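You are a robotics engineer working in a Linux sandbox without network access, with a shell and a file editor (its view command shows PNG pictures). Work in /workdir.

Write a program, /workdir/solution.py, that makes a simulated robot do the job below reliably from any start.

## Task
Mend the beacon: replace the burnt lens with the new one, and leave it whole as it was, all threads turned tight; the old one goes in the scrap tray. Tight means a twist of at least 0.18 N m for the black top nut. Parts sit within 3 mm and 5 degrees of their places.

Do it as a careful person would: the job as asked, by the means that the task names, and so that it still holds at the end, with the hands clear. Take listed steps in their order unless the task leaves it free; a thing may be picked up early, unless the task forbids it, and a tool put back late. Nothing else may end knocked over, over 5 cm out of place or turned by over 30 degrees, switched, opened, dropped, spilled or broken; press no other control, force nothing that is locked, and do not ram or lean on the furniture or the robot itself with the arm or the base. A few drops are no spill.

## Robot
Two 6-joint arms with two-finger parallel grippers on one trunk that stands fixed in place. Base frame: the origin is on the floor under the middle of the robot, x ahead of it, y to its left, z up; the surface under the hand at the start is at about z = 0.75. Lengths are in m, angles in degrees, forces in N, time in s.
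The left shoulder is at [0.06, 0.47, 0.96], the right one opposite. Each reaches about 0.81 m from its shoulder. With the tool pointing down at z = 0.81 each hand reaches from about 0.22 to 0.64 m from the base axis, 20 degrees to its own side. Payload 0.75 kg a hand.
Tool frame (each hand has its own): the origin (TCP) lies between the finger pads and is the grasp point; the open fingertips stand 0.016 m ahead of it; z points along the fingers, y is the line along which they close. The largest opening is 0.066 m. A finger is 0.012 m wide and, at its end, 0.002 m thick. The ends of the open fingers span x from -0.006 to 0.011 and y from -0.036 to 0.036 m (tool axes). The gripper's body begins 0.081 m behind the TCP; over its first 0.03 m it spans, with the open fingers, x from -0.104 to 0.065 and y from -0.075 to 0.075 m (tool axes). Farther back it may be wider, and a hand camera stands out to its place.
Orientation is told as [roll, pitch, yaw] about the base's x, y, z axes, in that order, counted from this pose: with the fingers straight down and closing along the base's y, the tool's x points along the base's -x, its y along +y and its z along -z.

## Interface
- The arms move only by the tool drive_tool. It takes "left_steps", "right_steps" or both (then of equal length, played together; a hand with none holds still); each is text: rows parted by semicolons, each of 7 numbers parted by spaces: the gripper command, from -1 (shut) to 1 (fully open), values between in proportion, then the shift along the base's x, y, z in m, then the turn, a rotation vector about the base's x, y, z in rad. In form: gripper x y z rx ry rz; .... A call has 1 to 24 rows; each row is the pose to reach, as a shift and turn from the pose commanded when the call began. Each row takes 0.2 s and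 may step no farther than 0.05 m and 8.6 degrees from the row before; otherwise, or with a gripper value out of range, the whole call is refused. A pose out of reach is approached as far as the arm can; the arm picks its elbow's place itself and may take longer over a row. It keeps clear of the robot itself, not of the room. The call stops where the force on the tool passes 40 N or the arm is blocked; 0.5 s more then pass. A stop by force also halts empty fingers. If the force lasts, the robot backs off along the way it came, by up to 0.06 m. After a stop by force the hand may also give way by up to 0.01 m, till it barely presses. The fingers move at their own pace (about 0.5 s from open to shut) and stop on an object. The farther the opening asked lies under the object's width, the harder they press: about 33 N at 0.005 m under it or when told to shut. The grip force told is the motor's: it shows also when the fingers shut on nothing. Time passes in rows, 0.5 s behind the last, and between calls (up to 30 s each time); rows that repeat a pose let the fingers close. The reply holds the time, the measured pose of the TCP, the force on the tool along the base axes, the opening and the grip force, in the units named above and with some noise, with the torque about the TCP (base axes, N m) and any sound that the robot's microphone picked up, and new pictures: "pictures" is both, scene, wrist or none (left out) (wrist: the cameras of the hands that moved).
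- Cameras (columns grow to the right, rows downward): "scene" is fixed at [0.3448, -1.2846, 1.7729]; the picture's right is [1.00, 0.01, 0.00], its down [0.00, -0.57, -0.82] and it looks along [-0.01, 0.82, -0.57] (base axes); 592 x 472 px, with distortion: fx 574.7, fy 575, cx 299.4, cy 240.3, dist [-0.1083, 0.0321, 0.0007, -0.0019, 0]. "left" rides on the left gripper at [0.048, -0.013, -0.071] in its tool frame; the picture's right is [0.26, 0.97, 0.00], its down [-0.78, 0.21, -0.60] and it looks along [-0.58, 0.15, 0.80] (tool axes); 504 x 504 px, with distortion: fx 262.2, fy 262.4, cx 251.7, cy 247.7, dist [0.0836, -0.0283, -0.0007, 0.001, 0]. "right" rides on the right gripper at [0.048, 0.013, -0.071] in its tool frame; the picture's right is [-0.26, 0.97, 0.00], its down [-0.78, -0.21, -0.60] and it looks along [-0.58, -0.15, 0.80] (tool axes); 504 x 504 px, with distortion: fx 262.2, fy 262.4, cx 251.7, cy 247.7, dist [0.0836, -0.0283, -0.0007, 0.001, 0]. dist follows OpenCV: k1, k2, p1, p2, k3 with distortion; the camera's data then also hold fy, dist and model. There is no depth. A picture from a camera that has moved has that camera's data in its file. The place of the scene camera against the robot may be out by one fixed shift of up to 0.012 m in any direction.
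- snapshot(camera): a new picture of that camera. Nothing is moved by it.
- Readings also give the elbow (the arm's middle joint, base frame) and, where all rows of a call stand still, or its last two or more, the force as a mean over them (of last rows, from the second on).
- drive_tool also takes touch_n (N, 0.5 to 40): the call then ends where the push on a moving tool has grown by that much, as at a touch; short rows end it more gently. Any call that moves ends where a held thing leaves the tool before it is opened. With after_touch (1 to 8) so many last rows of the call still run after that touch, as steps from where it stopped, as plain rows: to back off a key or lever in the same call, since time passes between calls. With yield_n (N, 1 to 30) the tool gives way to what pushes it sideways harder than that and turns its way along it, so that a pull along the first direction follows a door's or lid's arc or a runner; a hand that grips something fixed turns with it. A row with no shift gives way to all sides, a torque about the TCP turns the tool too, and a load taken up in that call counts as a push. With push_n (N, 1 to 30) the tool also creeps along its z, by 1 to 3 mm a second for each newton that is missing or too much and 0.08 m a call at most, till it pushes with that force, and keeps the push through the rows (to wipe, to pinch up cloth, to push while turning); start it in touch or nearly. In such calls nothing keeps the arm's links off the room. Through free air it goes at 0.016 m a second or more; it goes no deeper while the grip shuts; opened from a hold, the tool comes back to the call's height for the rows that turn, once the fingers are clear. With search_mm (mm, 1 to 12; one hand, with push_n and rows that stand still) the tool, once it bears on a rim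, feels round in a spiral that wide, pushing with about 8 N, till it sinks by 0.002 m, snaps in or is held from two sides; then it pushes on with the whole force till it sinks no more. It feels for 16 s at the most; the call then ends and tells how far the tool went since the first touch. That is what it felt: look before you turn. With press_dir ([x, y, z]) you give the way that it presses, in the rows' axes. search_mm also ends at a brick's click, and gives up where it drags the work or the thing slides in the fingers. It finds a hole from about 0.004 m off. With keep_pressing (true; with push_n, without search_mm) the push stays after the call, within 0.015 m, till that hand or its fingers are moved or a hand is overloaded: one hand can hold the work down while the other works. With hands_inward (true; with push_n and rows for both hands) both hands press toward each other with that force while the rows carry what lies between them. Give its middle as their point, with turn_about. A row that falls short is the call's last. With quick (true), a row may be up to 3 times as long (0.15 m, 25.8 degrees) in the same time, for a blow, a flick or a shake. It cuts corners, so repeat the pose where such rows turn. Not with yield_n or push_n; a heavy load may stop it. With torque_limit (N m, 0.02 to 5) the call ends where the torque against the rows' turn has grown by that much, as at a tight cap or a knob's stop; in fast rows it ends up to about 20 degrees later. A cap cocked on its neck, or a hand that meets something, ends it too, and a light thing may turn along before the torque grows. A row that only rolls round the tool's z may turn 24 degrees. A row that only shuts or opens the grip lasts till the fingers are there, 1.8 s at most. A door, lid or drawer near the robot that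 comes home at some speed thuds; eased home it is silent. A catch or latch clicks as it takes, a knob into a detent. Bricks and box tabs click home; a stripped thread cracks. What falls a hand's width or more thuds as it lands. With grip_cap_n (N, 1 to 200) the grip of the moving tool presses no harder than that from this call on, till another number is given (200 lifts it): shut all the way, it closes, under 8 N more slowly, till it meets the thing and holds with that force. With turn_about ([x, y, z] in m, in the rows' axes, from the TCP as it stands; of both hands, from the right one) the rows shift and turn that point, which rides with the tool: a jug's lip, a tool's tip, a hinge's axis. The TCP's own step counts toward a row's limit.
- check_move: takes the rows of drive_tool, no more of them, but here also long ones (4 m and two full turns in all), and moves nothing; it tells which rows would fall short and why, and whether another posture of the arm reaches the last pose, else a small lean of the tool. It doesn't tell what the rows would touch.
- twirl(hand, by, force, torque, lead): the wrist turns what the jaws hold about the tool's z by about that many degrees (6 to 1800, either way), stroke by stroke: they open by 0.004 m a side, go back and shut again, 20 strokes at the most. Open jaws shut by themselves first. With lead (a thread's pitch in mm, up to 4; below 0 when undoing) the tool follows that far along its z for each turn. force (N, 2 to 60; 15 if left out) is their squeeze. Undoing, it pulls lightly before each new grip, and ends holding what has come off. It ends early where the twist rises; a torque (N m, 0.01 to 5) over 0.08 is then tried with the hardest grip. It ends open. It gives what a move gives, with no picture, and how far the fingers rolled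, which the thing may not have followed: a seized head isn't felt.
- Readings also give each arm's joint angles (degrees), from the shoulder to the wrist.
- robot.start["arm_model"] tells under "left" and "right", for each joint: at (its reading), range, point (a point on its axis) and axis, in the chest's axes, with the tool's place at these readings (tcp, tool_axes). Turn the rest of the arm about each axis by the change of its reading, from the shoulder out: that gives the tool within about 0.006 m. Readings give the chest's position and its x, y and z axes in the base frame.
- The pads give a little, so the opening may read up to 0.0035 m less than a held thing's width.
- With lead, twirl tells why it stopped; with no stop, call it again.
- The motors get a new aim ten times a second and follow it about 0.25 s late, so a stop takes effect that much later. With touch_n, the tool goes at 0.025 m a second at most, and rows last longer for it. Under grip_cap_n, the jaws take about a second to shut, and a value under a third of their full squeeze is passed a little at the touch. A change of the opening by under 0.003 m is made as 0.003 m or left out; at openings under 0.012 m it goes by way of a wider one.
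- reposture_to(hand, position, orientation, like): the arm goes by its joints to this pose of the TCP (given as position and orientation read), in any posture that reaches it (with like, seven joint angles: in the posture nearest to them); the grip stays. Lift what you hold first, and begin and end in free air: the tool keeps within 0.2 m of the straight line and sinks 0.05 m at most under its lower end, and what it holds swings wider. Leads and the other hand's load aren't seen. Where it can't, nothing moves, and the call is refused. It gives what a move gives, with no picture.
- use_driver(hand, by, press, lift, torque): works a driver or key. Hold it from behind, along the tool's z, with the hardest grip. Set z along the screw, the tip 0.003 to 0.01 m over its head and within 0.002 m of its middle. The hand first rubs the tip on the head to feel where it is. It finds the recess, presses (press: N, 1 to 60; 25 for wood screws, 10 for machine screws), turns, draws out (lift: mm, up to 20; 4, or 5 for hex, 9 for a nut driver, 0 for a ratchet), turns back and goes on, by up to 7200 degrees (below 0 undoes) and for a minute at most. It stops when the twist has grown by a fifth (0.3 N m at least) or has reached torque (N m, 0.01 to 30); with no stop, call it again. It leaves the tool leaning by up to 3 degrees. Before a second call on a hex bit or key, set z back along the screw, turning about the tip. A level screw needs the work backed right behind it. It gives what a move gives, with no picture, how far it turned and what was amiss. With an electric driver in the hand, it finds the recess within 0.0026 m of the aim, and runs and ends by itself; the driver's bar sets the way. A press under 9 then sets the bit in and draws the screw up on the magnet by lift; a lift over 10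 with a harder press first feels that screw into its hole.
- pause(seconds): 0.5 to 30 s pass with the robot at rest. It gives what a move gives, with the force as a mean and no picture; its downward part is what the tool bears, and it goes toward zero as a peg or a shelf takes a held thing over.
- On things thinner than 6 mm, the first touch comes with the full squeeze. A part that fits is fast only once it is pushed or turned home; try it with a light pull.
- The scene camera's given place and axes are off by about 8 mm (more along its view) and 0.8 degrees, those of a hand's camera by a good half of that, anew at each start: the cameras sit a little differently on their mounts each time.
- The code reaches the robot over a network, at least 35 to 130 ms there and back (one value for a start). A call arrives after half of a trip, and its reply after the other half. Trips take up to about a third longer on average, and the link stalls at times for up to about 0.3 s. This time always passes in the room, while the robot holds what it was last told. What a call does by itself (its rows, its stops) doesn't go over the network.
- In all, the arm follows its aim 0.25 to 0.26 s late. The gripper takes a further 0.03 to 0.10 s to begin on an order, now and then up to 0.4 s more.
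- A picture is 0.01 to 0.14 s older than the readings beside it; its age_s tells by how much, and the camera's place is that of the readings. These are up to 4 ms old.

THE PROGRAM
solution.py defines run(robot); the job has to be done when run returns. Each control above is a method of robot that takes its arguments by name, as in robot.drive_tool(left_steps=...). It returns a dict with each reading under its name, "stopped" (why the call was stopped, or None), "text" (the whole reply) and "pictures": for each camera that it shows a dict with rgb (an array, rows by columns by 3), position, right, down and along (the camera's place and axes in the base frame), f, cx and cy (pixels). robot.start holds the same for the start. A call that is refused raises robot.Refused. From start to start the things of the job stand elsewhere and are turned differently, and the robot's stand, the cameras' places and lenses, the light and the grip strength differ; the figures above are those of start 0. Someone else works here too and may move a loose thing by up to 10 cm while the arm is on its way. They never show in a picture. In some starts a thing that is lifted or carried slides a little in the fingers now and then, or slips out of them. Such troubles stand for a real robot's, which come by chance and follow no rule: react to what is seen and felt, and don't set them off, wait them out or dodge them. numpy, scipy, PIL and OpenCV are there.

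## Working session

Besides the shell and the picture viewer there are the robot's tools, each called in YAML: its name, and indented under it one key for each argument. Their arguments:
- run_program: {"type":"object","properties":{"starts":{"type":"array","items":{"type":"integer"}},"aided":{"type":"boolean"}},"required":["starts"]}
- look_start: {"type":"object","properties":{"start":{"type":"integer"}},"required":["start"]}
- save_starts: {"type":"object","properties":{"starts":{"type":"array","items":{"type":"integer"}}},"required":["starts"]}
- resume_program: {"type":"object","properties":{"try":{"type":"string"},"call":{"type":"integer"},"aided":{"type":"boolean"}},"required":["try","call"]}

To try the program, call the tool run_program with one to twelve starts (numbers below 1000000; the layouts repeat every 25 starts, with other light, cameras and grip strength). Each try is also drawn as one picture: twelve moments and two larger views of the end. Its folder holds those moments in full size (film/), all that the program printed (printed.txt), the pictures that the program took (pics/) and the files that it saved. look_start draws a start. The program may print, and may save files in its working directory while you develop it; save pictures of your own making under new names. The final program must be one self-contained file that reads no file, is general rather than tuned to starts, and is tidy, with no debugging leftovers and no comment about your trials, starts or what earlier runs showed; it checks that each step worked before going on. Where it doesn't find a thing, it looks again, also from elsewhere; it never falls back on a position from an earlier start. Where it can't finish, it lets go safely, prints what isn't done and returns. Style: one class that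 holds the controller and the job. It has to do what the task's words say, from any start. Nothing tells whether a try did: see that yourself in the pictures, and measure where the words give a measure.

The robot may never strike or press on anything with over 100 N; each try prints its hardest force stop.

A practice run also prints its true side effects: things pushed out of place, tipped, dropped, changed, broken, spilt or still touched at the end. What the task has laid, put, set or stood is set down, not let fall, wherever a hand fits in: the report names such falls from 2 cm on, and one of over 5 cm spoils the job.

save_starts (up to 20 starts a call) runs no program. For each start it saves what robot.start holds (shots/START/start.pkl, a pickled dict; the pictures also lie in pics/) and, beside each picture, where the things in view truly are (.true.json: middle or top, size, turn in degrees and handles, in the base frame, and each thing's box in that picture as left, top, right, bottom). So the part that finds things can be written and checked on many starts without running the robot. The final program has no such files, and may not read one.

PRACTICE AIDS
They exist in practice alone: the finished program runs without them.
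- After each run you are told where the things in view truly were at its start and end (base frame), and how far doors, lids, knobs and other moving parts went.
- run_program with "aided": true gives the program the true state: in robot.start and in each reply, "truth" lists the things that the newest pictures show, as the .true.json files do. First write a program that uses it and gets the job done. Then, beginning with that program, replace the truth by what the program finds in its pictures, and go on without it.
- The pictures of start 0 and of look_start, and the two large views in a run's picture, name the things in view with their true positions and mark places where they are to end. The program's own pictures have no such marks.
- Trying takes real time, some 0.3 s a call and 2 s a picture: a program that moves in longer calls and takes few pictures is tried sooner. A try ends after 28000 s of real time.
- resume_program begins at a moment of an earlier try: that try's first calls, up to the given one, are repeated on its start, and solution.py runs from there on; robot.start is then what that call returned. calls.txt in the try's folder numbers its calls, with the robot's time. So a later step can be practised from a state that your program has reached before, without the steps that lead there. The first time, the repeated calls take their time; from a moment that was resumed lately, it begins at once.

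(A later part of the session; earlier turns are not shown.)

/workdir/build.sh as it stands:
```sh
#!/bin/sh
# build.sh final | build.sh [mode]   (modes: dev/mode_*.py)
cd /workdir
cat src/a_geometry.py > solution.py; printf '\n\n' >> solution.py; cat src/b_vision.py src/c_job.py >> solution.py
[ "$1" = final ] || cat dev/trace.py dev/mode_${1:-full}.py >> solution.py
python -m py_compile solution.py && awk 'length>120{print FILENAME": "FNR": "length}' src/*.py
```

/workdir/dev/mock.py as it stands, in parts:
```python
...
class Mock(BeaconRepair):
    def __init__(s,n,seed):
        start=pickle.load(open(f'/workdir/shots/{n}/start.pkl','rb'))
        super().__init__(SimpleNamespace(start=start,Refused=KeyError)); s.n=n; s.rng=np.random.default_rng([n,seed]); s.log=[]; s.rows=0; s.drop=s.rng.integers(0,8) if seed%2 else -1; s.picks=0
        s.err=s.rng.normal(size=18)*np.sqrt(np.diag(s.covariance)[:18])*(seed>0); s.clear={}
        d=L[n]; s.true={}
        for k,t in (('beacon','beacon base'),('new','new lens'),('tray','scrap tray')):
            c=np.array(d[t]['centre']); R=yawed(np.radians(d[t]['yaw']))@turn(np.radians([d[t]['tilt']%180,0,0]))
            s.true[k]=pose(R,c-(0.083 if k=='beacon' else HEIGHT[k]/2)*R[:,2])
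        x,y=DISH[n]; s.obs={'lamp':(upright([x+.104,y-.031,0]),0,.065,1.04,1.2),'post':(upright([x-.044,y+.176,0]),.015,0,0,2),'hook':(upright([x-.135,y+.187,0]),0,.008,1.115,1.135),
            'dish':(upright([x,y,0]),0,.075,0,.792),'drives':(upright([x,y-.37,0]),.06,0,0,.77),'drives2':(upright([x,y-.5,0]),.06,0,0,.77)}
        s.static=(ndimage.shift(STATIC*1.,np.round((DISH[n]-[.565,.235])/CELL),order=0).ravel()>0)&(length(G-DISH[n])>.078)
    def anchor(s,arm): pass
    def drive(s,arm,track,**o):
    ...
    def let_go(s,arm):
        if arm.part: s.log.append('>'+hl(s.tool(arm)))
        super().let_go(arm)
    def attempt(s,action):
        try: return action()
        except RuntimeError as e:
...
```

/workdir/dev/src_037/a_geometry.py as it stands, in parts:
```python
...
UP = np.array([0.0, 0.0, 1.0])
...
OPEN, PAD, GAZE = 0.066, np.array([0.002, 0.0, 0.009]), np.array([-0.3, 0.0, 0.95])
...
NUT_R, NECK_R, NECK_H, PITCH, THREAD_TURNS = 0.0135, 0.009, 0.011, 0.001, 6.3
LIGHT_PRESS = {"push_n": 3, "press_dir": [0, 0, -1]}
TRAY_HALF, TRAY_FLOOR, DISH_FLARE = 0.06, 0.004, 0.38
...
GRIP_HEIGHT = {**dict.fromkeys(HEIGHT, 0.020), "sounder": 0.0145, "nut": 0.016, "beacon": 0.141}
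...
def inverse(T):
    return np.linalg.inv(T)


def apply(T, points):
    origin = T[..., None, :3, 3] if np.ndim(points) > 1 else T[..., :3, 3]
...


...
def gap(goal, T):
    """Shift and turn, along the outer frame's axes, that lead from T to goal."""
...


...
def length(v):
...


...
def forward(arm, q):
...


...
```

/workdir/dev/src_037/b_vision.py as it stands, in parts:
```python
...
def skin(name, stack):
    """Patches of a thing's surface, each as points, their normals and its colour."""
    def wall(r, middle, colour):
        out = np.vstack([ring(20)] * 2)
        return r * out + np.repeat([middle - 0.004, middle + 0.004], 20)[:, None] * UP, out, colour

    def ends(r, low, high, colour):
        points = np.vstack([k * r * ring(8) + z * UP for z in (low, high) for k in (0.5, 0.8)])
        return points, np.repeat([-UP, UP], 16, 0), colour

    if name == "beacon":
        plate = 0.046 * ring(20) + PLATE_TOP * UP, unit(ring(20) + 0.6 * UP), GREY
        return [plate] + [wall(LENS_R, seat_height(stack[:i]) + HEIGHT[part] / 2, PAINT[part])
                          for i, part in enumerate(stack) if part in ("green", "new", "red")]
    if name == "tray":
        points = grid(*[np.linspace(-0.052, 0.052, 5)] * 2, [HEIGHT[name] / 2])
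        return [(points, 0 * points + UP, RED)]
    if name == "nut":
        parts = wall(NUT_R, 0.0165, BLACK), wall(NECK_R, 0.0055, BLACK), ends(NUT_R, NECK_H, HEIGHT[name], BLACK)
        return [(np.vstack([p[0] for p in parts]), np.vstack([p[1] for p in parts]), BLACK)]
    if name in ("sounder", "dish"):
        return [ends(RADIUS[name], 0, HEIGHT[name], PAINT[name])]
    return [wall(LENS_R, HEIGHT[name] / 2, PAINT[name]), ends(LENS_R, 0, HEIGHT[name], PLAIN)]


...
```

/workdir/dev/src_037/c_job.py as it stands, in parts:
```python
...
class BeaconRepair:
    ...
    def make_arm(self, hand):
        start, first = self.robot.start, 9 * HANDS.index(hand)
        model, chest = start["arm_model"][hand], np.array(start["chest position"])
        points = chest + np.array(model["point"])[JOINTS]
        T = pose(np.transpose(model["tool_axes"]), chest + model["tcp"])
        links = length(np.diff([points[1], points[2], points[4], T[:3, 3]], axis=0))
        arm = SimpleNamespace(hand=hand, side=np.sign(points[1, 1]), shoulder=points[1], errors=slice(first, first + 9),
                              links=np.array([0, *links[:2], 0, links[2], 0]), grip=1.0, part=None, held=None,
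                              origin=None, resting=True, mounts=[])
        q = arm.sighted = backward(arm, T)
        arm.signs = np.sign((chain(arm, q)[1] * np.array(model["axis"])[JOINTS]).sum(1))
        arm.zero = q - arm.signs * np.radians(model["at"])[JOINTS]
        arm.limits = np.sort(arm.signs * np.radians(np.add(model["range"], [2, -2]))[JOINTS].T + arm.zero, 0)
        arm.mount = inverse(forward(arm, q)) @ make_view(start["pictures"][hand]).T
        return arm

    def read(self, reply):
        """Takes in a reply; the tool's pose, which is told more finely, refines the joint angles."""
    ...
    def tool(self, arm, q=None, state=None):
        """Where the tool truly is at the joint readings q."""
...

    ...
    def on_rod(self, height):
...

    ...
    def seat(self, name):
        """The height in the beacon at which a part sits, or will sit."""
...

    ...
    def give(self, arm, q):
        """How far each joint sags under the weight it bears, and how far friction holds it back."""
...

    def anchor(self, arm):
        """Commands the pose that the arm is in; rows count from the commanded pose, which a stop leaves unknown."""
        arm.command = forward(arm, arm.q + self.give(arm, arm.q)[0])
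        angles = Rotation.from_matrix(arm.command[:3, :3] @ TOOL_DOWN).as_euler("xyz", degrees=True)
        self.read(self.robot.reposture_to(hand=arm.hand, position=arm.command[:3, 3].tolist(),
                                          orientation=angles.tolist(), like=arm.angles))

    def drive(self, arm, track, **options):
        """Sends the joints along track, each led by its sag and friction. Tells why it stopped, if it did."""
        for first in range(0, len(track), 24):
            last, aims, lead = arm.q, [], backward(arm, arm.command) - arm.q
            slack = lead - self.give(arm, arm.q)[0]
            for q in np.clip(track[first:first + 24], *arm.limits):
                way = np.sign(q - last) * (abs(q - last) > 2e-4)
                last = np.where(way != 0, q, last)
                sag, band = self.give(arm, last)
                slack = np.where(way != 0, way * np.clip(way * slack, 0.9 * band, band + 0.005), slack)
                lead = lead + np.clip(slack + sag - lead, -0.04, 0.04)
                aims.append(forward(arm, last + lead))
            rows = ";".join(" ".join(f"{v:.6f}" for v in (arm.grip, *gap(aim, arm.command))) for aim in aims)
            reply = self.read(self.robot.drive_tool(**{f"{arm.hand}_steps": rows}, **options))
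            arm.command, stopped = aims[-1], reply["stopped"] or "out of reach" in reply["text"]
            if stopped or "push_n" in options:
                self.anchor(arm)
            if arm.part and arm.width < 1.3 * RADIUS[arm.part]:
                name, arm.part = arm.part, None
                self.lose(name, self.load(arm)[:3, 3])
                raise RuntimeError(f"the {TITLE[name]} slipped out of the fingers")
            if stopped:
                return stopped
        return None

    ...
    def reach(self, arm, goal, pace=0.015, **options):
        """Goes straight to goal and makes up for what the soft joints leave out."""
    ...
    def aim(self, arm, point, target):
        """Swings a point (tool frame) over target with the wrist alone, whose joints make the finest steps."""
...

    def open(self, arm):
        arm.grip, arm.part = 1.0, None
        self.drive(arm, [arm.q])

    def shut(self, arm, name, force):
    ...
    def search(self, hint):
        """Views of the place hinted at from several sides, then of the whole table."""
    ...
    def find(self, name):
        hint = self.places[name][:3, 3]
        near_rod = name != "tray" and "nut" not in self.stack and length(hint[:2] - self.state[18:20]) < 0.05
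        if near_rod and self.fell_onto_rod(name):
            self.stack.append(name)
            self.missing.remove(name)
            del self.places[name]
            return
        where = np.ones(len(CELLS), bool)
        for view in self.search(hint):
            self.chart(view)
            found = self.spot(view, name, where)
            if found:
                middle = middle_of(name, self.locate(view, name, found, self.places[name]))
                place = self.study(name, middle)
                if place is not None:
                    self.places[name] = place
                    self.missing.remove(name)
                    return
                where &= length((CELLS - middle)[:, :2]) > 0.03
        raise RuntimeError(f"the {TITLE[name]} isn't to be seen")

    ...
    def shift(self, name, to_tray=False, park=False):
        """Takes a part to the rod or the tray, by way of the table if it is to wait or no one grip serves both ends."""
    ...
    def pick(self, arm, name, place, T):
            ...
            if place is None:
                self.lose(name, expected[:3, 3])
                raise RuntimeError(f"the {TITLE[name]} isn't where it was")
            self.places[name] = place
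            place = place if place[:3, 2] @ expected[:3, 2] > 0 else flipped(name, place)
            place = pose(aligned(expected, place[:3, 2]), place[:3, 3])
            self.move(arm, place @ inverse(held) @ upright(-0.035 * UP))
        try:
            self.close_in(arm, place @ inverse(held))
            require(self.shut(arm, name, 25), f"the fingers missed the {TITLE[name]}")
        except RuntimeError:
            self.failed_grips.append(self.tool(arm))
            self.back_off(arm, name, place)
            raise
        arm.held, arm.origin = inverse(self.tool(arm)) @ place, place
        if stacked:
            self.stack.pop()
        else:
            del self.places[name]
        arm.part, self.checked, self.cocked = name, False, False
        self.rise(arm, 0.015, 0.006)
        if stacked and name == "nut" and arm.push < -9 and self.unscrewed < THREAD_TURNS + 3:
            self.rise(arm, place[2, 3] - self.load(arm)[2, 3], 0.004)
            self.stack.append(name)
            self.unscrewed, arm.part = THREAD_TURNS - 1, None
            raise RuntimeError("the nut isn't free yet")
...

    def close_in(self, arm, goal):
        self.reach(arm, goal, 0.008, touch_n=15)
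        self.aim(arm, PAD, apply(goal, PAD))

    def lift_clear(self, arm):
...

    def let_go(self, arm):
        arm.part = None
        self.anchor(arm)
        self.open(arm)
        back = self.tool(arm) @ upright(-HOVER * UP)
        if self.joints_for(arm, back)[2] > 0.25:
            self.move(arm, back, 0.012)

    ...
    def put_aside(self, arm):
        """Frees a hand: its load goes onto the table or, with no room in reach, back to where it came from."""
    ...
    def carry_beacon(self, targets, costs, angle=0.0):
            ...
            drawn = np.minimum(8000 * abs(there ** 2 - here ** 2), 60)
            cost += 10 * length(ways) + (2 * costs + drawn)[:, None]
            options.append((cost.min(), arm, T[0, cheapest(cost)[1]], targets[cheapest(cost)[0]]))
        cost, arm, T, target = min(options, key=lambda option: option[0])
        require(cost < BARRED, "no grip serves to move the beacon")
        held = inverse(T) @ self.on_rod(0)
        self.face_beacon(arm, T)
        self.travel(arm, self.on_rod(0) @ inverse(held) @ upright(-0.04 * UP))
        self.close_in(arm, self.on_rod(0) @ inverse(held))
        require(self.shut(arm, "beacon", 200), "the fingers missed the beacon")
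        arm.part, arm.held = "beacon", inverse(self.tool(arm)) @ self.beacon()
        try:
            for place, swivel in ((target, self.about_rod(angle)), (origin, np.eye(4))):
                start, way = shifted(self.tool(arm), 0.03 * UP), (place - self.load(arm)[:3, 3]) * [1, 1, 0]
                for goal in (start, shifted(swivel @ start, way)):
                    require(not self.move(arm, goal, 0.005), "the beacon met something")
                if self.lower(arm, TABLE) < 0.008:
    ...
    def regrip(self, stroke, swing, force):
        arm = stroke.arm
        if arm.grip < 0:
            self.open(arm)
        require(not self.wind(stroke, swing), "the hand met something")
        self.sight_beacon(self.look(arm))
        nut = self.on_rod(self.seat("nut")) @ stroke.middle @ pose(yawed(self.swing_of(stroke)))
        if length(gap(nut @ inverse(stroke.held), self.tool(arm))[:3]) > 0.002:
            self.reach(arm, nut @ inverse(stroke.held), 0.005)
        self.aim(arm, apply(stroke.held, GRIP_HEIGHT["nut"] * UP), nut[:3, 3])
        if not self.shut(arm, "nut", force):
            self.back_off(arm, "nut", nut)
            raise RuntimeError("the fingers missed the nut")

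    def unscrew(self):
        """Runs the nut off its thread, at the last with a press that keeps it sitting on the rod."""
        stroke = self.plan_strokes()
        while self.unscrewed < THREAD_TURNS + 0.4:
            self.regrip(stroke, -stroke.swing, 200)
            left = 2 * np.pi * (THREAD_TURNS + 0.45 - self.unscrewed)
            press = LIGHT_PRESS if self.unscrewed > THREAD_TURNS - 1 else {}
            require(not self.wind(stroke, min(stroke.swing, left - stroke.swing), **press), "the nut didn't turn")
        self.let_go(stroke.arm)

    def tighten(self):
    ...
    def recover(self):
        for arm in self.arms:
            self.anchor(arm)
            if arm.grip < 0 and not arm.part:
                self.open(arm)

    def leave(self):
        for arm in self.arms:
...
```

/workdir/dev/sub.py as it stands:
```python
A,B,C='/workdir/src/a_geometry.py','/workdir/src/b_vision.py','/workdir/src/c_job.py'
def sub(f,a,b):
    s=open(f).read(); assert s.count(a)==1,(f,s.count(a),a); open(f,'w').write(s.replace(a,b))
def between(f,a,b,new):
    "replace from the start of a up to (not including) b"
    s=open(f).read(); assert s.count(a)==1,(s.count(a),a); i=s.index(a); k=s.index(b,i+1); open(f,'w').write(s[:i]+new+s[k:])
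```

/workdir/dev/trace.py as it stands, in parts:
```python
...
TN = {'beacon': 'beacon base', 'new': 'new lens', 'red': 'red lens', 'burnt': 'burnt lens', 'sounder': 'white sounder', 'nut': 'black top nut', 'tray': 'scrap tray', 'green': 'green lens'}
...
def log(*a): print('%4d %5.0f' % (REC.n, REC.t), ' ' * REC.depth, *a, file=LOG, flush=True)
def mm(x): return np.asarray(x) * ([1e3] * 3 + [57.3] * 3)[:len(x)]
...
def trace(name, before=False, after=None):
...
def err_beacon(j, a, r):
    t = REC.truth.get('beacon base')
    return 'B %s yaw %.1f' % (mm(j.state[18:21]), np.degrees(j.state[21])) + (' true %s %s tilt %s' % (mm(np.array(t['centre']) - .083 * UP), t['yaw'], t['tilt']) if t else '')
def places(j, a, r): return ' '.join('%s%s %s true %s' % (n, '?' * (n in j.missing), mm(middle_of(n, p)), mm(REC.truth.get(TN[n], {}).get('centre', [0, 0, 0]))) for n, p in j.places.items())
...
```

```bash
cd /workdir && python - <<'E'
exec(open('dev/sub.py').read())
sub(C,'''        """Commands the pose that the arm is in; rows count from the commanded pose, which a stop leaves unknown."""
''','''        """Commands the pose that the arm is in; rows count from the command, which stops and presses leave unknown."""
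''')
sub(C,'''        for first in range(0, len(track), 24):
            last, aims''','''        for first in range(0, len(track), 24):
            if arm.pressing:
                self.anchor(arm)
            last, aims''')
sub(C,'''        arm.command = forward(arm, arm.q + self.give(arm, arm.q)[0])
''','''        arm.command, arm.pressing = forward(arm, arm.q + self.give(arm, arm.q)[0]), False
''')
sub(C,'''            arm.command, stopped = aims[-1], reply["stopped"] or "out of reach" in reply["text"]
            if stopped or "push_n" in options:
''','''            arm.command, arm.pressing = aims[-1], "push_n" in options
            stopped = reply["stopped"] or "out of reach" in reply["text"]
            if stopped:
''')
sub(C,'''origin=None, resting=True, mounts=[])''','''origin=None, resting=True, pressing=False, mounts=[])''')
sub(C,'''        arm.grip, arm.part = 1.0, None
        self.drive(arm, [arm.q])
''','''        arm.grip, arm.part = 1.0, None
        self.read(self.robot.drive_tool(**{f"{arm.hand}_steps": "1 0 0 0 0 0 0"}))
''')
sub(C,'''    def let_go(self, arm):
        arm.part = None
        self.anchor(arm)
        self.open(arm)
''','''    def let_go(self, arm):
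        """Opens and draws back. A press is kept till then, since the hand may rise as the arm relaxes."""
        arm.part = None
        if not arm.pressing:
            self.anchor(arm)
        self.open(arm)
''')
sub(C,'''        self.stack.append(name)
        self.let_go(arm)

    def feel_for_rod''','''        if name == "nut":
            self.drive(arm, [arm.q] * 5, **LIGHT_PRESS)
        self.stack.append(name)
        self.let_go(arm)

    def feel_for_rod''')
sub(C,'''            raise
        arm.held, arm.origin = inverse(self.tool(arm)) @ place, place
        if stacked:
''','''            raise
        self.take_up(arm, name, place)

    def take_up(self, arm, name, place):
        """Lifts a part that the fingers have shut on."""
        arm.held, arm.origin, stacked = inverse(self.tool(arm)) @ place, place, name in self.stack
        if stacked:
''')
sub(C,'''        """Runs the nut off its thread, at the last with a press that keeps it sitting on the rod."""''',
'''        """Runs the nut off its thread and lifts it. In the last strokes a press keeps it sitting on the rod."""''')
sub(C,'''**press), "the nut didn't turn")
        self.let_go(stroke.arm)
''','''**press), "the nut didn't turn")
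        self.take_up(stroke.arm, "nut", self.on_rod(self.seat("nut")))
''')
sub(C,'''    def close_in(self, arm, goal):
        self.reach(arm, goal, 0.008, touch_n=15)
        self.aim(arm, PAD, apply(goal, PAD))
''','''    def close_in(self, arm, goal, point=PAD, **options):
        """Brings the open hand to goal and aims a point of it finely, anew if that has changed its height."""
        for _ in range(3):
            if length(gap(goal, self.tool(arm))[:3]) > 0.002:
                self.reach(arm, goal, **options)
            self.aim(arm, point, apply(goal, point))
            if abs(apply(self.tool(arm), point)[2] - apply(goal, point)[2]) < 0.005:
                return
''')
sub(C,'''self.close_in(arm, place @ inverse(held))''','''self.close_in(arm, place @ inverse(held), **GENTLY)''')
sub(C,'''self.close_in(arm, self.on_rod(0) @ inverse(held))''','''self.close_in(arm, self.on_rod(0) @ inverse(held), **GENTLY)''')
sub(C,'''        if length(gap(nut @ inverse(stroke.held), self.tool(arm))[:3]) > 0.002:
            self.reach(arm, nut @ inverse(stroke.held), 0.005)
        self.aim(arm, apply(stroke.held, GRIP_HEIGHT["nut"] * UP), nut[:3, 3])
''','''        self.close_in(arm, nut @ inverse(stroke.held), apply(stroke.held, GRIP_HEIGHT["nut"] * UP), pace=0.005)
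''')
sub(A,'''LIGHT_PRESS = {"push_n": 3, "press_dir": [0, 0, -1]}''','''LIGHT_PRESS, GENTLY = {"push_n": 3, "press_dir": [0, 0, -1]}, {"pace": 0.008, "touch_n": 15}''')
sub(C,'''            self.anchor(arm)
            if arm.grip < 0 and not arm.part:
                self.open(arm)
''','''            if arm.grip < 0 and not arm.part:
                self.open(arm)
            self.anchor(arm)
''')
E
cat > dev/mode_cycle.py <<'E'
trace('take_up', True)
OUT = []
def nut_now(j, what):
    REC.snapshot(camera=[a for a in j.arms if not a.resting][0].hand)
    n, b = REC.truth[TN['nut']], REC.truth['beacon base']
    d = 1e3 * (np.array(n['centre']) - b['centre']) - [0, 0, 84]
    log('NUT', what, d, 'tilt', n['tilt'])
    if abs(d[:2]).max() > 2.5 or d[2] > 8.5 or n['tilt'] > 4: OUT.append('%s %s tilt %s' % (what, d, n['tilt']))
_open = BeaconRepair.open
COUNT = Counter()
def open_(j, arm):
    loose = "nut" in j.stack and arm.pressing; z = j.tool(arm)[:3, 3]
    _open(j, arm)
    if loose: COUNT['loose releases'] += 1; nut_now(j, 'released at %.2f, hand moved %s' % (j.unscrewed, mm(j.tool(arm)[:3, 3] - z)))
BeaconRepair.open = open_
class Enough(Exception): pass
_regrip = BeaconRepair.regrip
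def regrip(j, stroke, swing, force):
    if force == 18 and j.unscrewed < THREAD_TURNS - 1.1:
        j.let_go(stroke.arm); raise Enough
    _regrip(j, stroke, swing, force)
BeaconRepair.regrip = regrip
def MODE(j):
    for cycle in range(4):
        for _ in range(25):
            if "nut" in j.places and not j.missing: break
            j.attempt(j.step)
        for _ in range(4):
            if "nut" not in j.stack: j.attempt(lambda: j.put_aside(h[0]) if (h := [a for a in j.arms if a.part]) else j.find("nut") if "nut" in j.missing else j.shift("nut"))
        try:
            for _ in range(3): j.attempt(j.tighten)
        except Enough: COUNT['cycles'] += 1
        if OUT: break
    j.leave(); print(dict(COUNT), OUT)
E
./build.sh cycle; cat dev/mock.py | head -30
```

```text
"planner test without physics: python dev/mock.py layout[:drop seed] ..."
import sys,pickle,time,traceback,os
os.environ['OMP_NUM_THREADS']=os.environ['OPENBLAS_NUM_THREADS']='1'
exec(''.join(open('/workdir/src/'+f).read() for f in ('a_geometry.py','b_vision.py','c_job.py')))
np.set_printoptions(suppress=True, precision=0, linewidth=200)
L=pickle.load(open('/workdir/dev/layouts.pkl','rb')); DISH,STATIC=pickle.load(open('/workdir/dev/static.pkl','rb'))
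L[15]['scrap tray']=dict(centre=[.397,.038,.764],yaw=-164,tilt=0)
G=grid(MAP_X,MAP_Y); STATIC=STATIC|((G[:,0]>.235)&(G[:,0]<.48)&(G[:,1]>-.5)&(G[:,1]<.345)).reshape(STATIC.shape)
V=os.environ.get('V')
def hl(T): return '(%d,%d h%d l%d)'%(*(T[:2,3]*1e3),np.degrees(np.arctan2(-T[0,1],T[1,1])),np.degrees(np.arccos(np.clip(-T[2,2],-1,1))))
class Mock(BeaconRepair):
    def __init__(s,n,seed):
        start=pickle.load(open(f'/workdir/shots/{n}/start.pkl','rb'))
        super().__init__(SimpleNamespace(start=start,Refused=KeyError)); s.n=n; s.rng=np.random.default_rng([n,seed]); s.log=[]; s.rows=0; s.drop=s.rng.integers(0,8) if seed%2 else -1; s.picks=0
        s.err=s.rng.normal(size=18)*np.sqrt(np.diag(s.covariance)[:18])*(seed>0); s.clear={}
        d=L[n]; s.true={}
        for k,t in (('beacon','beacon base'),('new','new lens'),('tray','scrap tray')):
            c=np.array(d[t]['centre']); R=yawed(np.radians(d[t]['yaw']))@turn(np.radians([d[t]['tilt']%180,0,0]))
            s.true[k]=pose(R,c-(0.083 if k=='beacon' else HEIGHT[k]/2)*R[:,2])
        x,y=DISH[n]; s.obs={'lamp':(upright([x+.104,y-.031,0]),0,.065,1.04,1.2),'post':(upright([x-.044,y+.176,0]),.015,0,0,2),'hook':(upright([x-.135,y+.187,0]),0,.008,1.115,1.135),
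            'dish':(upright([x,y,0]),0,.075,0,.792),'drives':(upright([x,y-.37,0]),.06,0,0,.77),'drives2':(upright([x,y-.5,0]),.06,0,0,.77)}
        s.static=(ndimage.shift(STATIC*1.,np.round((DISH[n]-[.565,.235])/CELL),order=0).ravel()>0)&(length(G-DISH[n])>.078)
    def anchor(s,arm): pass
    def drive(s,arm,track,**o):
        track=np.array(track); s.rows+=len(track)+3; e=s.state[arm.errors]
        if np.abs(np.clip(track,*arm.limits)-track).max()>.01: s.log.append('LIMIT')
        full=np.vstack([arm.q,track]); Ts=forward(arm,full); step=max(np.degrees(length(gap(a,b)[3:])) for a,b in zip(Ts,Ts[1:]))
        if step>8.3 and np.abs(np.diff(full,axis=0)[:,:5]).max()>1e-6: s.log.append('STEP%.0f'%step)
        T,_,joints=chain(arm,track+e[:6]); fore=joints[:,4:5]+np.array([[0],[.3],[.6]])*(joints[:,2:3]-joints[:,4:5])
        P=np.concatenate([apply(T,HAND_SPHERES[:,:3]),fore],1)+e[6:]; r=np.r_[HAND_SPHERES[:,3],.05,.045,.045]
```

run_program:
  starts: [307,32,57,0,5,263,8,21]
  aided: true

```text
start 307: the program ran to its end; ended at 1192 s after 775 calls; force stops 0; side effects: none; picture: runs/041_start307/film.png
truly, at the start (base frame, m): beacon base middle [0.501, -0.085, 0.833], turned -114.0 degrees; green lens middle [0.501, -0.085, 0.802], turned -114.0 degrees; new lens middle [0.508, 0.027, 0.766], turned -66.0 degrees; red lens middle [0.501, -0.085, 0.866], turned -114.0 degrees; white sounder middle [0.501, -0.085, 0.894], turned -114.0 degrees; black top nut middle [0.501, -0.085, 0.917], turned -114.0 degrees; burnt lens middle [0.501, -0.085, 0.834], turned -114.0 degrees; col scrap top [0.415, -0.324, 0.754], turned -101.0 degrees; case screw middle [0.622, 0.123, 0.768], turned 10.0 degrees; steel parts dish middle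 [0.64, 0.135, 0.771], turned -90.0 degrees; case screw middle [0.65, 0.155, 0.768], turned -70.0 degrees; case screw middle [0.66, 0.117, 0.768], turned 125.0 degrees; scrap tray middle [0.415, -0.324, 0.764], turned -101.0 degrees; patch lead middle [0.652, -0.041, 0.753]
truly, at the end (base frame, m): beacon base middle [0.501, -0.085, 0.833], turned -115.0 degrees; green lens middle [0.501, -0.085, 0.802], turned -115.0 degrees; new lens middle [0.508, 0.027, 0.766], turned -66.0 degrees; red lens middle [0.501, -0.086, 0.866], turned -115.0 degrees; white sounder middle [0.501, -0.086, 0.894], turned -115.0 degrees; black top nut middle [0.501, -0.085, 0.922], turned -138.0 degrees; burnt lens middle [0.501, -0.085, 0.834], turned -115.0 degrees; col scrap top [0.415, -0.324, 0.754], turned -101.0 degrees; scrap tray middle [0.415, -0.324, 0.764], turned -101.0 degrees
truly, parts that move: cable tester power switch slides from 0 (shut) to 12 (open) mm: 0 at the start, 0 to 0 on the way, 0 at the end
{'loose releases': 22, 'cycles': 4} []

start 32: the program ran to its end; ended at 1164 s after 789 calls; force stops 0; side effects: none; picture: runs/041_start32/film.png
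truly, at the start (base frame, m): beacon base middle [0.501, -0.085, 0.833], turned -114.0 degrees; green lens middle [0.501, -0.085, 0.802], turned -114.0 degrees; new lens middle [0.508, 0.026, 0.766], turned -66.0 degrees; red lens middle [0.501, -0.085, 0.866], turned -114.0 degrees; white sounder middle [0.501, -0.085, 0.894], turned -114.0 degrees; black top nut middle [0.501, -0.085, 0.917], turned -114.0 degrees; burnt lens middle [0.501, -0.085, 0.834], turned -114.0 degrees; col scrap top [0.415, -0.324, 0.754], turned -101.0 degrees; scrap tray middle [0.415, -0.324, 0.764], turned -101.0 degrees; case screw middle [0.622, 0.123, 0.768], turned 10.0 degrees; steel parts dish middle [0.64, 0.135, 0.771], turned -90.0 degrees; hard drive middle [0.643, -0.366, 0.76], turned -91.0 degrees; case screw middle [0.65, 0.155, 0.768], turned -70.0 degrees; case screw middle [0.66, 0.117, 0.768], turned 125.0 degrees; hard drive middle [0.642, -0.235, 0.76], turned -89.0 degrees; hard drive middle [0.642, -0.495, 0.76], turned -89.0 degrees
truly, at the end (base frame, m): beacon base middle [0.501, -0.082, 0.833], turned -115.0 degrees; green lens middle [0.501, -0.082, 0.802], turned -115.0 degrees; new lens middle [0.508, 0.026, 0.766], turned -66.0 degrees; red lens middle [0.501, -0.082, 0.866], turned -115.0 degrees; white sounder middle [0.501, -0.083, 0.894], turned -115.0 degrees; black top nut middle [0.501, -0.082, 0.922], turned 19.0 degrees; burnt lens middle [0.501, -0.082, 0.834], turned -115.0 degrees; col scrap top [0.415, -0.324, 0.754], turned -101.0 degrees; scrap tray middle [0.415, -0.324, 0.764], turned -101.0 degrees
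{'loose releases': 23, 'cycles': 4} []

start 57: the program ran to its end; ended at 1129 s after 730 calls; force stops 0; side effects: none; picture: runs/041_start57/film.png
truly, at the start (base frame, m): beacon base middle [0.501, -0.085, 0.833], turned -114.0 degrees; green lens middle [0.501, -0.085, 0.802], turned -114.0 degrees; new lens middle [0.508, 0.026, 0.766], turned -66.0 degrees; red lens middle [0.501, -0.085, 0.866], turned -114.0 degrees; white sounder middle [0.501, -0.085, 0.894], turned -114.0 degrees; black top nut middle [0.501, -0.085, 0.917], turned -114.0 degrees; burnt lens middle [0.501, -0.085, 0.834], turned -114.0 degrees; col scrap top [0.415, -0.324, 0.754], turned -101.0 degrees; scrap tray middle [0.415, -0.324, 0.764], turned -101.0 degrees
truly, at the end (base frame, m): beacon base middle [0.501, -0.085, 0.833], turned -114.0 degrees; green lens middle [0.501, -0.085, 0.802], turned -114.0 degrees; new lens middle [0.508, 0.026, 0.766], turned -66.0 degrees; red lens middle [0.501, -0.085, 0.866], turned -114.0 degrees; white sounder middle [0.501, -0.085, 0.894], turned -114.0 degrees; black top nut middle [0.501, -0.085, 0.922], turned 0.0 degrees; burnt lens middle [0.501, -0.085, 0.834], turned -114.0 degrees; col scrap top [0.415, -0.324, 0.754], turned -101.0 degrees; scrap tray middle [0.415, -0.324, 0.764], turned -101.0 degrees
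truly, parts that move: cable tester power switch slides from 0 (shut) to 12 (open) mm: 0 at the start, 0 to 0 on the way, 0 at the end
{'loose releases': 23, 'cycles': 4} []

start 0: the program ran to its end; ended at 1298 s after 769 calls; force stops 0; side effects: none; picture: runs/041_start0/film.png
truly, at the start (base frame, m): beacon base middle [0.427, -0.008, 0.833], turned -82.0 degrees; green lens middle [0.427, -0.008, 0.802], turned -82.0 degrees; new lens middle [0.496, 0.155, 0.766], turned -100.0 degrees; red lens middle [0.427, -0.008, 0.866], turned -82.0 degrees; white sounder middle [0.427, -0.008, 0.894], turned -82.0 degrees; black top nut middle [0.427, -0.008, 0.917], turned -82.0 degrees; burnt lens middle [0.427, -0.008, 0.834], turned -82.0 degrees; col scrap top [0.437, -0.159, 0.754], turned -86.0 degrees; scrap tray middle [0.437, -0.159, 0.764], turned -86.0 degrees; case screw middle [0.622, 0.223, 0.768], turned 10.0 degrees; hard drive middle [0.642, -0.135, 0.76], turned -88.0 degrees; steel parts dish middle [0.64, 0.235, 0.771], turned -90.0 degrees; hard drive middle [0.643, -0.266, 0.76], turned -91.0 degrees; patch lead middle [0.652, 0.059, 0.753]
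truly, at the end (base frame, m): beacon base middle [0.429, -0.01, 0.833], turned -79.0 degrees; green lens middle [0.429, -0.01, 0.802], turned -79.0 degrees; new lens middle [0.496, 0.155, 0.766], turned -100.0 degrees; red lens middle [0.429, -0.01, 0.866], turned -79.0 degrees; white sounder middle [0.429, -0.01, 0.894], turned -79.0 degrees; black top nut middle [0.429, -0.01, 0.922], turned -148.0 degrees; burnt lens middle [0.429, -0.01, 0.834], turned -79.0 degrees; col scrap top [0.437, -0.159, 0.754], turned -86.0 degrees; scrap tray middle [0.437, -0.159, 0.764], turned -86.0 degrees
truly, parts that move: cable test button slides from 0 (shut) to 2 (open) mm: -0 at the start, -0 to -0 on the way, -0 at the end; cable tester power switch slides from 0 (shut) to 12 (open) mm: 0 at the start, 0 to 0 on the way, 0 at the end
{'loose releases': 23, 'cycles': 4} []

start 5: the program ran to its end; ended at 1193 s after 808 calls; force stops 0; side effects: none; picture: runs/041_start5/film.png
truly, at the start (base frame, m): beacon base middle [0.406, 0.008, 0.833], turned -75.0 degrees; green lens middle [0.406, 0.008, 0.802], turned -75.0 degrees; new lens middle [0.447, 0.194, 0.766], turned -91.0 degrees; red lens middle [0.406, 0.008, 0.866], turned -75.0 degrees; white sounder middle [0.406, 0.008, 0.894], turned -75.0 degrees; black top nut middle [0.406, 0.008, 0.917], turned -75.0 degrees; burnt lens middle [0.406, 0.008, 0.834], turned -75.0 degrees; col scrap top [0.475, -0.215, 0.754], turned -103.0 degrees; scrap tray middle [0.475, -0.215, 0.764], turned -103.0 degrees; hard drive middle [0.642, -0.135, 0.76], turned -88.0 degrees; hard drive middle [0.643, -0.266, 0.76], turned -91.0 degrees
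truly, at the end (base frame, m): beacon base middle [0.405, 0.004, 0.833], turned -72.0 degrees; green lens middle [0.406, 0.003, 0.802], turned -71.0 degrees; new lens middle [0.447, 0.194, 0.766], turned -91.0 degrees; red lens middle [0.405, 0.004, 0.866], turned -71.0 degrees; white sounder middle [0.405, 0.004, 0.894], turned -71.0 degrees; black top nut middle [0.405, 0.004, 0.922], turned -103.0 degrees; burnt lens middle [0.406, 0.003, 0.834], turned -71.0 degrees; col scrap top [0.475, -0.215, 0.754], turned -103.0 degrees; scrap tray middle [0.475, -0.215, 0.764], turned -103.0 degrees
truly, parts that move: dock clone button slides from 0 (shut) to 2 (open) mm: -0 at the start, -0 to -0 on the way, -0 at the end; label print button slides from 0 (shut) to 2 (open) mm: -0 at the start, -0 to -0 on the way, -0 at the end
Trouble: the hand didn't get to its place.
Trouble: the hand didn't get to its place.
{'loose releases': 22, 'cycles': 4} []

start 263: the program ran to its end; ended at 821 s after 553 calls; force stops 0; side effects: none; picture: runs/041_start263/film.png
truly, at the start (base frame, m): beacon base middle [0.307, 0.008, 0.833], turned -58.0 degrees; green lens middle [0.307, 0.008, 0.802], turned -58.0 degrees; new lens middle [0.304, 0.188, 0.766], turned -84.0 degrees; red lens middle [0.307, 0.008, 0.866], turned -58.0 degrees; white sounder middle [0.307, 0.008, 0.894], turned -58.0 degrees; black top nut middle [0.307, 0.008, 0.917], turned -58.0 degrees; burnt lens middle [0.307, 0.008, 0.834], turned -58.0 degrees; col scrap top [0.342, -0.147, 0.754], turned -91.0 degrees; case screw middle [0.522, 0.223, 0.768], turned 10.0 degrees; scrap tray middle [0.342, -0.147, 0.764], turned -91.0 degrees; steel parts dish middle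 [0.54, 0.235, 0.771], turned -90.0 degrees; case screw middle [0.56, 0.217, 0.768], turned 125.0 degrees; patch lead middle [0.552, 0.059, 0.753]; case screw middle [0.55, 0.255, 0.768], turned -70.0 degrees; left patch plug middle [0.618, 0.06, 0.757], turned -90.0 degrees; hard drive middle [0.542, -0.135, 0.76], turned -88.0 degrees
truly, at the end (base frame, m): beacon base middle [0.304, 0.003, 0.833], turned -63.0 degrees; green lens middle [0.304, 0.003, 0.802], turned -63.0 degrees; new lens middle [0.304, 0.188, 0.766], turned -84.0 degrees; red lens middle [0.304, 0.003, 0.866], turned -63.0 degrees; white sounder middle [0.304, 0.003, 0.894], turned -63.0 degrees; black top nut middle [0.304, 0.003, 0.921], turned 92.0 degrees; burnt lens middle [0.304, 0.003, 0.834], turned -63.0 degrees; col scrap top [0.342, -0.147, 0.754], turned -91.0 degrees; scrap tray middle [0.342, -0.147, 0.764], turned -91.0 degrees
truly, parts that move: label print button slides from 0 (shut) to 2 (open) mm: -0 at the start, -0 to -0 on the way, -0 at the end; dock clone button slides from 0 (shut) to 2 (open) mm: -0 at the start, -0 to -0 on the way, -0 at the end; dock test button slides from 0 (shut) to 2 (open) mm: -0 at the start, -0 to -0 on the way, -0 at the end
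Trouble: row 1 steps farther than a row can; nothing moved.
Trouble: row 1 steps farther than a row can; nothing moved.
Trouble: row 1 steps farther than a row can; nothing moved.
Trouble: row 1 steps farther than a row can; nothing moved.
Trouble: row 1 steps farther than a row can; nothing moved.
Trouble: row 1 steps farther than a row can; nothing moved.
{'loose releases': 11, 'cycles': 4} []

start 8: the program ran to its end; ended at 800 s after 532 calls; force stops 0; side effects: none; picture: runs/041_start8/film.png
truly, at the start (base frame, m): beacon base middle [0.319, -0.093, 0.833], turned -107.0 degrees; green lens middle [0.319, -0.093, 0.802], turned -107.0 degrees; new lens middle [0.401, -0.003, 0.766], turned -123.0 degrees; red lens middle [0.319, -0.093, 0.866], turned -107.0 degrees; white sounder middle [0.319, -0.093, 0.894], turned -107.0 degrees; black top nut middle [0.319, -0.093, 0.917], turned -107.0 degrees; burnt lens middle [0.319, -0.093, 0.834], turned -107.0 degrees; col scrap top [0.353, -0.313, 0.754], turned -125.0 degrees; scrap tray middle [0.353, -0.313, 0.764], turned -125.0 degrees; case screw middle [0.522, 0.123, 0.768], turned 10.0 degrees; patch lead middle [0.552, -0.041, 0.753]; steel parts dish middle [0.54, 0.135, 0.771], turned -90.0 degrees; case screw middle [0.56, 0.117, 0.768], turned 125.0 degrees; case screw middle [0.55, 0.155, 0.768], turned -70.0 degrees; hard drive middle [0.542, -0.235, 0.76], turned -89.0 degrees; hard drive middle [0.543, -0.366, 0.76], turned -91.0 degrees
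truly, at the end (base frame, m): beacon base middle [0.313, -0.099, 0.833], turned -112.0 degrees; green lens middle [0.313, -0.1, 0.802], turned -112.0 degrees; new lens middle [0.401, -0.003, 0.766], turned -123.0 degrees; red lens middle [0.313, -0.099, 0.866], turned -112.0 degrees; white sounder middle [0.313, -0.099, 0.894], turned -112.0 degrees; black top nut middle [0.313, -0.099, 0.921], turned 84.0 degrees; burnt lens middle [0.313, -0.099, 0.834], turned -112.0 degrees; col scrap top [0.353, -0.313, 0.754], turned -125.0 degrees; scrap tray middle [0.353, -0.313, 0.764], turned -125.0 degrees
truly, parts that move: cable tester power switch slides from 0 (shut) to 12 (open) mm: 0 at the start, 0 to 0 on the way, 0 at the end
Trouble: row 1 steps farther than a row can; nothing moved.
Trouble: row 1 steps farther than a row can; nothing moved.
Trouble: row 1 steps farther than a row can; nothing moved.
Trouble: row 1 steps farther than a row can; nothing moved.
Trouble: row 1 steps farther than a row can; nothing moved.
Trouble: row 1 steps farther than a row can; nothing moved.
Trouble: row 1 steps farther than a row can; nothing moved.
{'loose releases': 11, 'cycles': 4} []

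start 21: the program ran to its end; ended at 863 s after 569 calls; force stops 0; side effects: none; picture: runs/041_start21/film.png
truly, at the start (base frame, m): beacon base middle [0.404, 0.084, 0.833], turned -122.0 degrees; green lens middle [0.404, 0.084, 0.802], turned -122.0 degrees; new lens middle [0.494, 0.208, 0.766], turned -108.0 degrees; red lens middle [0.404, 0.084, 0.866], turned -122.0 degrees; white sounder middle [0.404, 0.084, 0.894], turned -122.0 degrees; black top nut middle [0.404, 0.084, 0.917], turned -122.0 degrees; burnt lens middle [0.404, 0.084, 0.834], turned -122.0 degrees; col scrap top [0.442, -0.111, 0.754], turned -70.0 degrees; scrap tray middle [0.442, -0.111, 0.764], turned -70.0 degrees; hard drive middle [0.642, -0.035, 0.76], turned -88.0 degrees; hard drive middle [0.643, -0.166, 0.76], turned -91.0 degrees
truly, at the end (base frame, m): beacon base middle [0.386, 0.087, 0.833], turned -131.0 degrees; green lens middle [0.387, 0.086, 0.802], turned -131.0 degrees; new lens middle [0.494, 0.208, 0.766], turned -108.0 degrees; red lens middle [0.386, 0.087, 0.866], turned -131.0 degrees; white sounder middle [0.386, 0.087, 0.894], turned -131.0 degrees; black top nut middle [0.386, 0.087, 0.921], turned 116.0 degrees; burnt lens middle [0.387, 0.086, 0.834], turned -131.0 degrees; col scrap top [0.442, -0.111, 0.754], turned -70.0 degrees
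truly, parts that move: dock clone button slides from 0 (shut) to 2 (open) mm: -0 at the start, -0 to -0 on the way, -0 at the end; dock test button slides from 0 (shut) to 2 (open) mm: -0 at the start, -0 to -0 on the way, -0 at the end; cable tester power switch slides from 0 (shut) to 12 (open) mm: 0 at the start, 0 to 0 on the way, 0 at the end
Trouble: row 1 steps farther than a row can; nothing moved.
Trouble: row 1 steps farther than a row can; nothing moved.
Trouble: row 1 steps farther than a row can; nothing moved.
Trouble: row 1 steps farther than a row can; nothing moved.
Trouble: row 1 steps farther than a row can; nothing moved.
Trouble: row 1 steps farther than a row can; nothing moved.
Trouble: row 1 steps farther than a row can; nothing moved.
{'loose releases': 11, 'cycles': 4} []
```

```bash
cd /workdir && grep -h "REFUSED" runs/041_start8/dev.txt | head -2 | cut -c1-330; python - <<'E'
import glob,re,numpy as np
M=[];N=[]
for f in glob.glob('/workdir/runs/041_*/dev.txt'):
    for l in open(f):
        m=re.search(r'NUT released at \S+ hand moved \[(.*?)\] \[(.*?)\] tilt (\S+)',l)
        if m: M.append(np.array(m.group(1).split(),float)); N.append([*np.array(m.group(2).split(),float),float(m.group(3))])
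M,N=np.array(M),np.array(N); print(len(M)); print('hand',np.percentile(M,[0,10,50,90,100],axis=0).round(1).T); print('nut',np.percentile(N,[0,10,50,90,100],axis=0).round(1).T)
E
grep -h -A7 "take_up(.*nut" runs/041_start307/dev.txt runs/041_start21/dev.txt | grep "rise(.*0.0150\|pic.*nut" | cut -c1-190 | head -24; grep -h -B6 "didn't get to" runs/041_start5/dev.txt | cut -c1-170
python - <<'E'
exec(open('/workdir/dev/sub.py').read())
sub(C,'''        self.read(self.robot.drive_tool(**{f"{arm.hand}_steps": "1 0 0 0 0 0 0"}))
''','''        self.read(self.robot.drive_tool(**{f"{arm.hand}_steps": "1 0 0 0 0 0 0"}))
        if arm.pressing:
            self.anchor(arm)
''')
E
```

```text
 159   284   REFUSED row 1 steps farther than a row can; nothing moved {'right_steps': '1.000000 -0.001582 -0.002191 -0.002402 -0.000235 -0.013142 0.341416;1.000000 -0.001582 -0.002191 -0.002402 0.008129 -0.032292 0.677357;1.000000 -0.001582 -0.002191 -0.002402 0.016662 -0.051564 1.013286;1.000000 -0.001582 -0.002191 -0.002402 0
 202   346   REFUSED row 1 steps farther than a row can; nothing moved {'right_steps': '1.000000 -0.000877 0.002510 0.002359 -0.004984 0.014444 -0.336769;1.000000 -0.000877 0.002510 0.002359 -0.014124 0.031622 -0.673061;1.000000 -0.000877 0.002510 0.002359 -0.023346 0.048854 -1.009348;1.000000 -0.000877 0.002510 0.002359 -0.0326
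146
hand [[-2.1 -0.8  0.3  1.1  2.4]
 [-3.  -1.   0.1  1.   1.7]
 [-8.1 -6.7 -2.4  0.   0.3]]
nut [[-1.  0.  0.  1.  1.]
 [-1.  0.  0.  1.  1.]
 [ 5.  5.  6.  6.  6.]
 [ 0.  0.  0.  0.  0.]]
 242   425    rise(right, 0.0150, 0.0060) -> None tcp-B [ -0.6  -1.0 195.1] w 25.8 Fz -1.7 M 0.05 foot-B [ -0.4   0.6 176.5] tilt [ 0.2 -0.0]
 244   426    . pic 244 nut score 1.00 share 0.79 like 0.96 moved [ 0.1  1.1 -0.3  1.0 -0.4 -0.0]
 246   427   . pic 246 nut score 1.00 share 0.77 like 0.96 moved [ 0.1  0.1 -0.1  0.8 -0.6 -0.3]
 268   458     rise(right, 0.0150, 0.0060) -> None tcp-B [-107.0   76.1   38.0] w 25.8 Fz -1.8 M 0.00 foot-B [-105.4   77.4   14.6] tilt [ 0.2 -0.3]
 270   460     . pic 270 nut score 1.00 share 0.73 like 0.96 moved [-0.4  0.6 -0.4  2.1 -0.7  0.3]
 272   463     . pic 272 nut score 1.00 share 0.73 like 0.87 moved [-0.0 -0.1  0.2  0.2  0.1  0.3]
 395   643    rise(right, 0.0150, 0.0060) -> None tcp-B [ -1.7   1.1 199.6] w 25.6 Fz -1.8 M 0.03 foot-B [  0.8  -0.7 175.9] tilt [-0.0  0.3]
 397   644    . pic 397 nut score 0.86 share 0.79 like 0.87 moved [ 1.4  0.7 -0.9 -0.1 -0.8  0.3]
 399   645   . pic 399 nut score 0.83 share 0.77 like 0.87 moved [-0.0 -0.0  0.0 -0.2 -0.3 -0.0]
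 418   673     rise(right, 0.0150, 0.0060) -> None tcp-B [-107.3   73.5   37.7] w 26.2 Fz -1.4 M -0.03 foot-B [-106.7   74.8   13.0] tilt [-0.0 -0.1]
 420   675     . pic 420 nut score 1.00 share 0.76 like 0.96 moved [-0.0 -0.8 -0.0 -0.6  0.2 -0.3]
 422   678     . pic 422 nut score 1.00 share 0.76 like 0.87 moved [-0.1 -0.0  0.1 -0.2 -0.0  0.0]
 533   849    rise(right, 0.0150, 0.0060) -> None tcp-B [ -1.0   1.6 204.3] w 25.9 Fz -1.9 M -0.03 foot-B [  1.5  -0.1 177.2] tilt [-0.3  0.2]
 535   850    . pic 535 nut score 0.95 share 0.76 like 0.87 moved [ 1.0  1.1  0.0  0.7 -0.9  0.3]
 536   850   . pic 536 nut score 0.97 share 0.76 like 0.87 moved [ 0.0 -0.0 -0.0 -0.1 -0.1 -0.3]
 557   881     rise(right, 0.0150, 0.0060) -> None tcp-B [-105.4   75.0   37.9] w 25.8 Fz -1.6 M -0.03 foot-B [-106.0   74.9   13.1] tilt [0.0 0.1]
 559   883     . pic 559 nut score 0.84 share 0.74 like 0.96 moved [ 1.7 -1.2  0.0 -1.3 -1.2 -0.0]
 561   886     . pic 561 nut score 1.00 share 0.73 like 0.87 moved [-0.0  0.1  0.3  0.3 -0.3 -0.0]
 665  1044    rise(right, 0.0150, 0.0060) -> None tcp-B [  1.2  -0.5 201.6] w 25.8 Fz -1.8 M 0.05 foot-B [  0.5  -0.3 177.3] tilt [-0.0  0.1]
 667  1046    . pic 667 nut score 0.94 share 0.76 like 0.96 moved [ 0.6  2.2  0.4  2.1 -1.5 -0.6]
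 669  1046   . pic 669 nut score 0.97 share 0.76 like 0.87 moved [-0.0  0.0 -0.0  0.2 -0.6 -0.0]
 691  1078     rise(right, 0.0150, 0.0060) -> None tcp-B [-108.1   74.3   42.4] w 26.2 Fz -1.7 M 0.02 foot-B [-105.7   76.4   16.3] tilt [-0.4 -0.5]
 693  1080     . pic 693 nut score 1.00 share 0.79 like 0.96 moved [-0.0  0.1 -0.0  0.4 -0.3  0.0]
 695  1083     . pic 695 nut score 1.00 share 0.76 like 0.87 moved [ 0.0 -0.0  0.2  0.1 -0.0  0.0]
 498   769   . pic 498 beacon score 0.95 share 0.89 like 0.77 moved [-0.0  0.0  0.1  0.1  0.0 -0.0]
 498   769   learn(pic498, ) -> True B [407.4   2.5 749.9] yaw 17.5 true [405.0   4.0 750.0] -72.0 tilt 0
 499   770   reach(left, [408   4 936] h-125 l12, pace=0.0050) -> None miss [0.5 0.8 0.3 0.0 0.1 0.2]
 503   774   aim(left, [0.0 0.0 9.0], [407.4   2.5 927.4]) -> None tcp-B [  1.1   1.8 180.2] w 65.5 Fz -0.4 M 0.02
 504   774   reach(left, [408   4 936] h-125 l12, pace=0.0050) -> None miss [-0.7  0.7 -0.2  0.2  0.2 -0.1]
 507   777   aim(left, [0.0 0.0 9.0], [407.4   2.5 927.4]) -> None tcp-B [  0.8   1.4 192.4] w 65.5 Fz -1.4 M 0.02
 510   780   !!! reach RuntimeError("the hand didn't get to its place") 
--
 767  1123   shut(left, nut, 18) -> True tcp-B [ -2.7  -2.3 187.8] w 26.0 Fz 3.1 M 0.00
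 768  1129   wind(, -1.2566, push_n=3, press_dir=[..]) -> None turns 5.90 tcp-B [  1.0   1.0 187.5] w 26.0 Fz 4.6 M 0.06
 770  1130   NUT released at 5.90, hand moved [ 0.5  0.2 -4.0] [0.0 0.0 6.0] tilt 0
 772  1136   wind(, 1.2566) -> None turns 5.90 tcp-B [ -1.4   0.4 183.5] w 65.9 Fz -0.9 M -0.01
 773  1136   . pic 773 beacon score 0.87 share 0.86 like 0.66 moved [ 0.1  0.2 -0.1 -0.0 -0.0 -0.1]
 773  1136   learn(pic773, ) -> True B [407.1   4.9 749.9] yaw 18.0 true [405.0   4.0 750.0] -72.0 tilt 0
 776  1138   !!! reach RuntimeError("the hand didn't get to its place") 
--
    j.let_go(stroke.arm); raise Enough
                          ^^^^^^^^^^^^
<run_path>.Enough

 806  1185  leave()
 808  1193   travel(left, [ 210  330 1070] h-57 l6) -> None miss [ 1.2 -2.6 -0.9  0.1  0.2 -0.2]
 808  1193  END mishaps {"the hand didn't get to its place": 2} corner [300.0 355.0] ["the burnt lens isn't in the scrap tray", "the new lens isn't in", "the nut isn't dr
```

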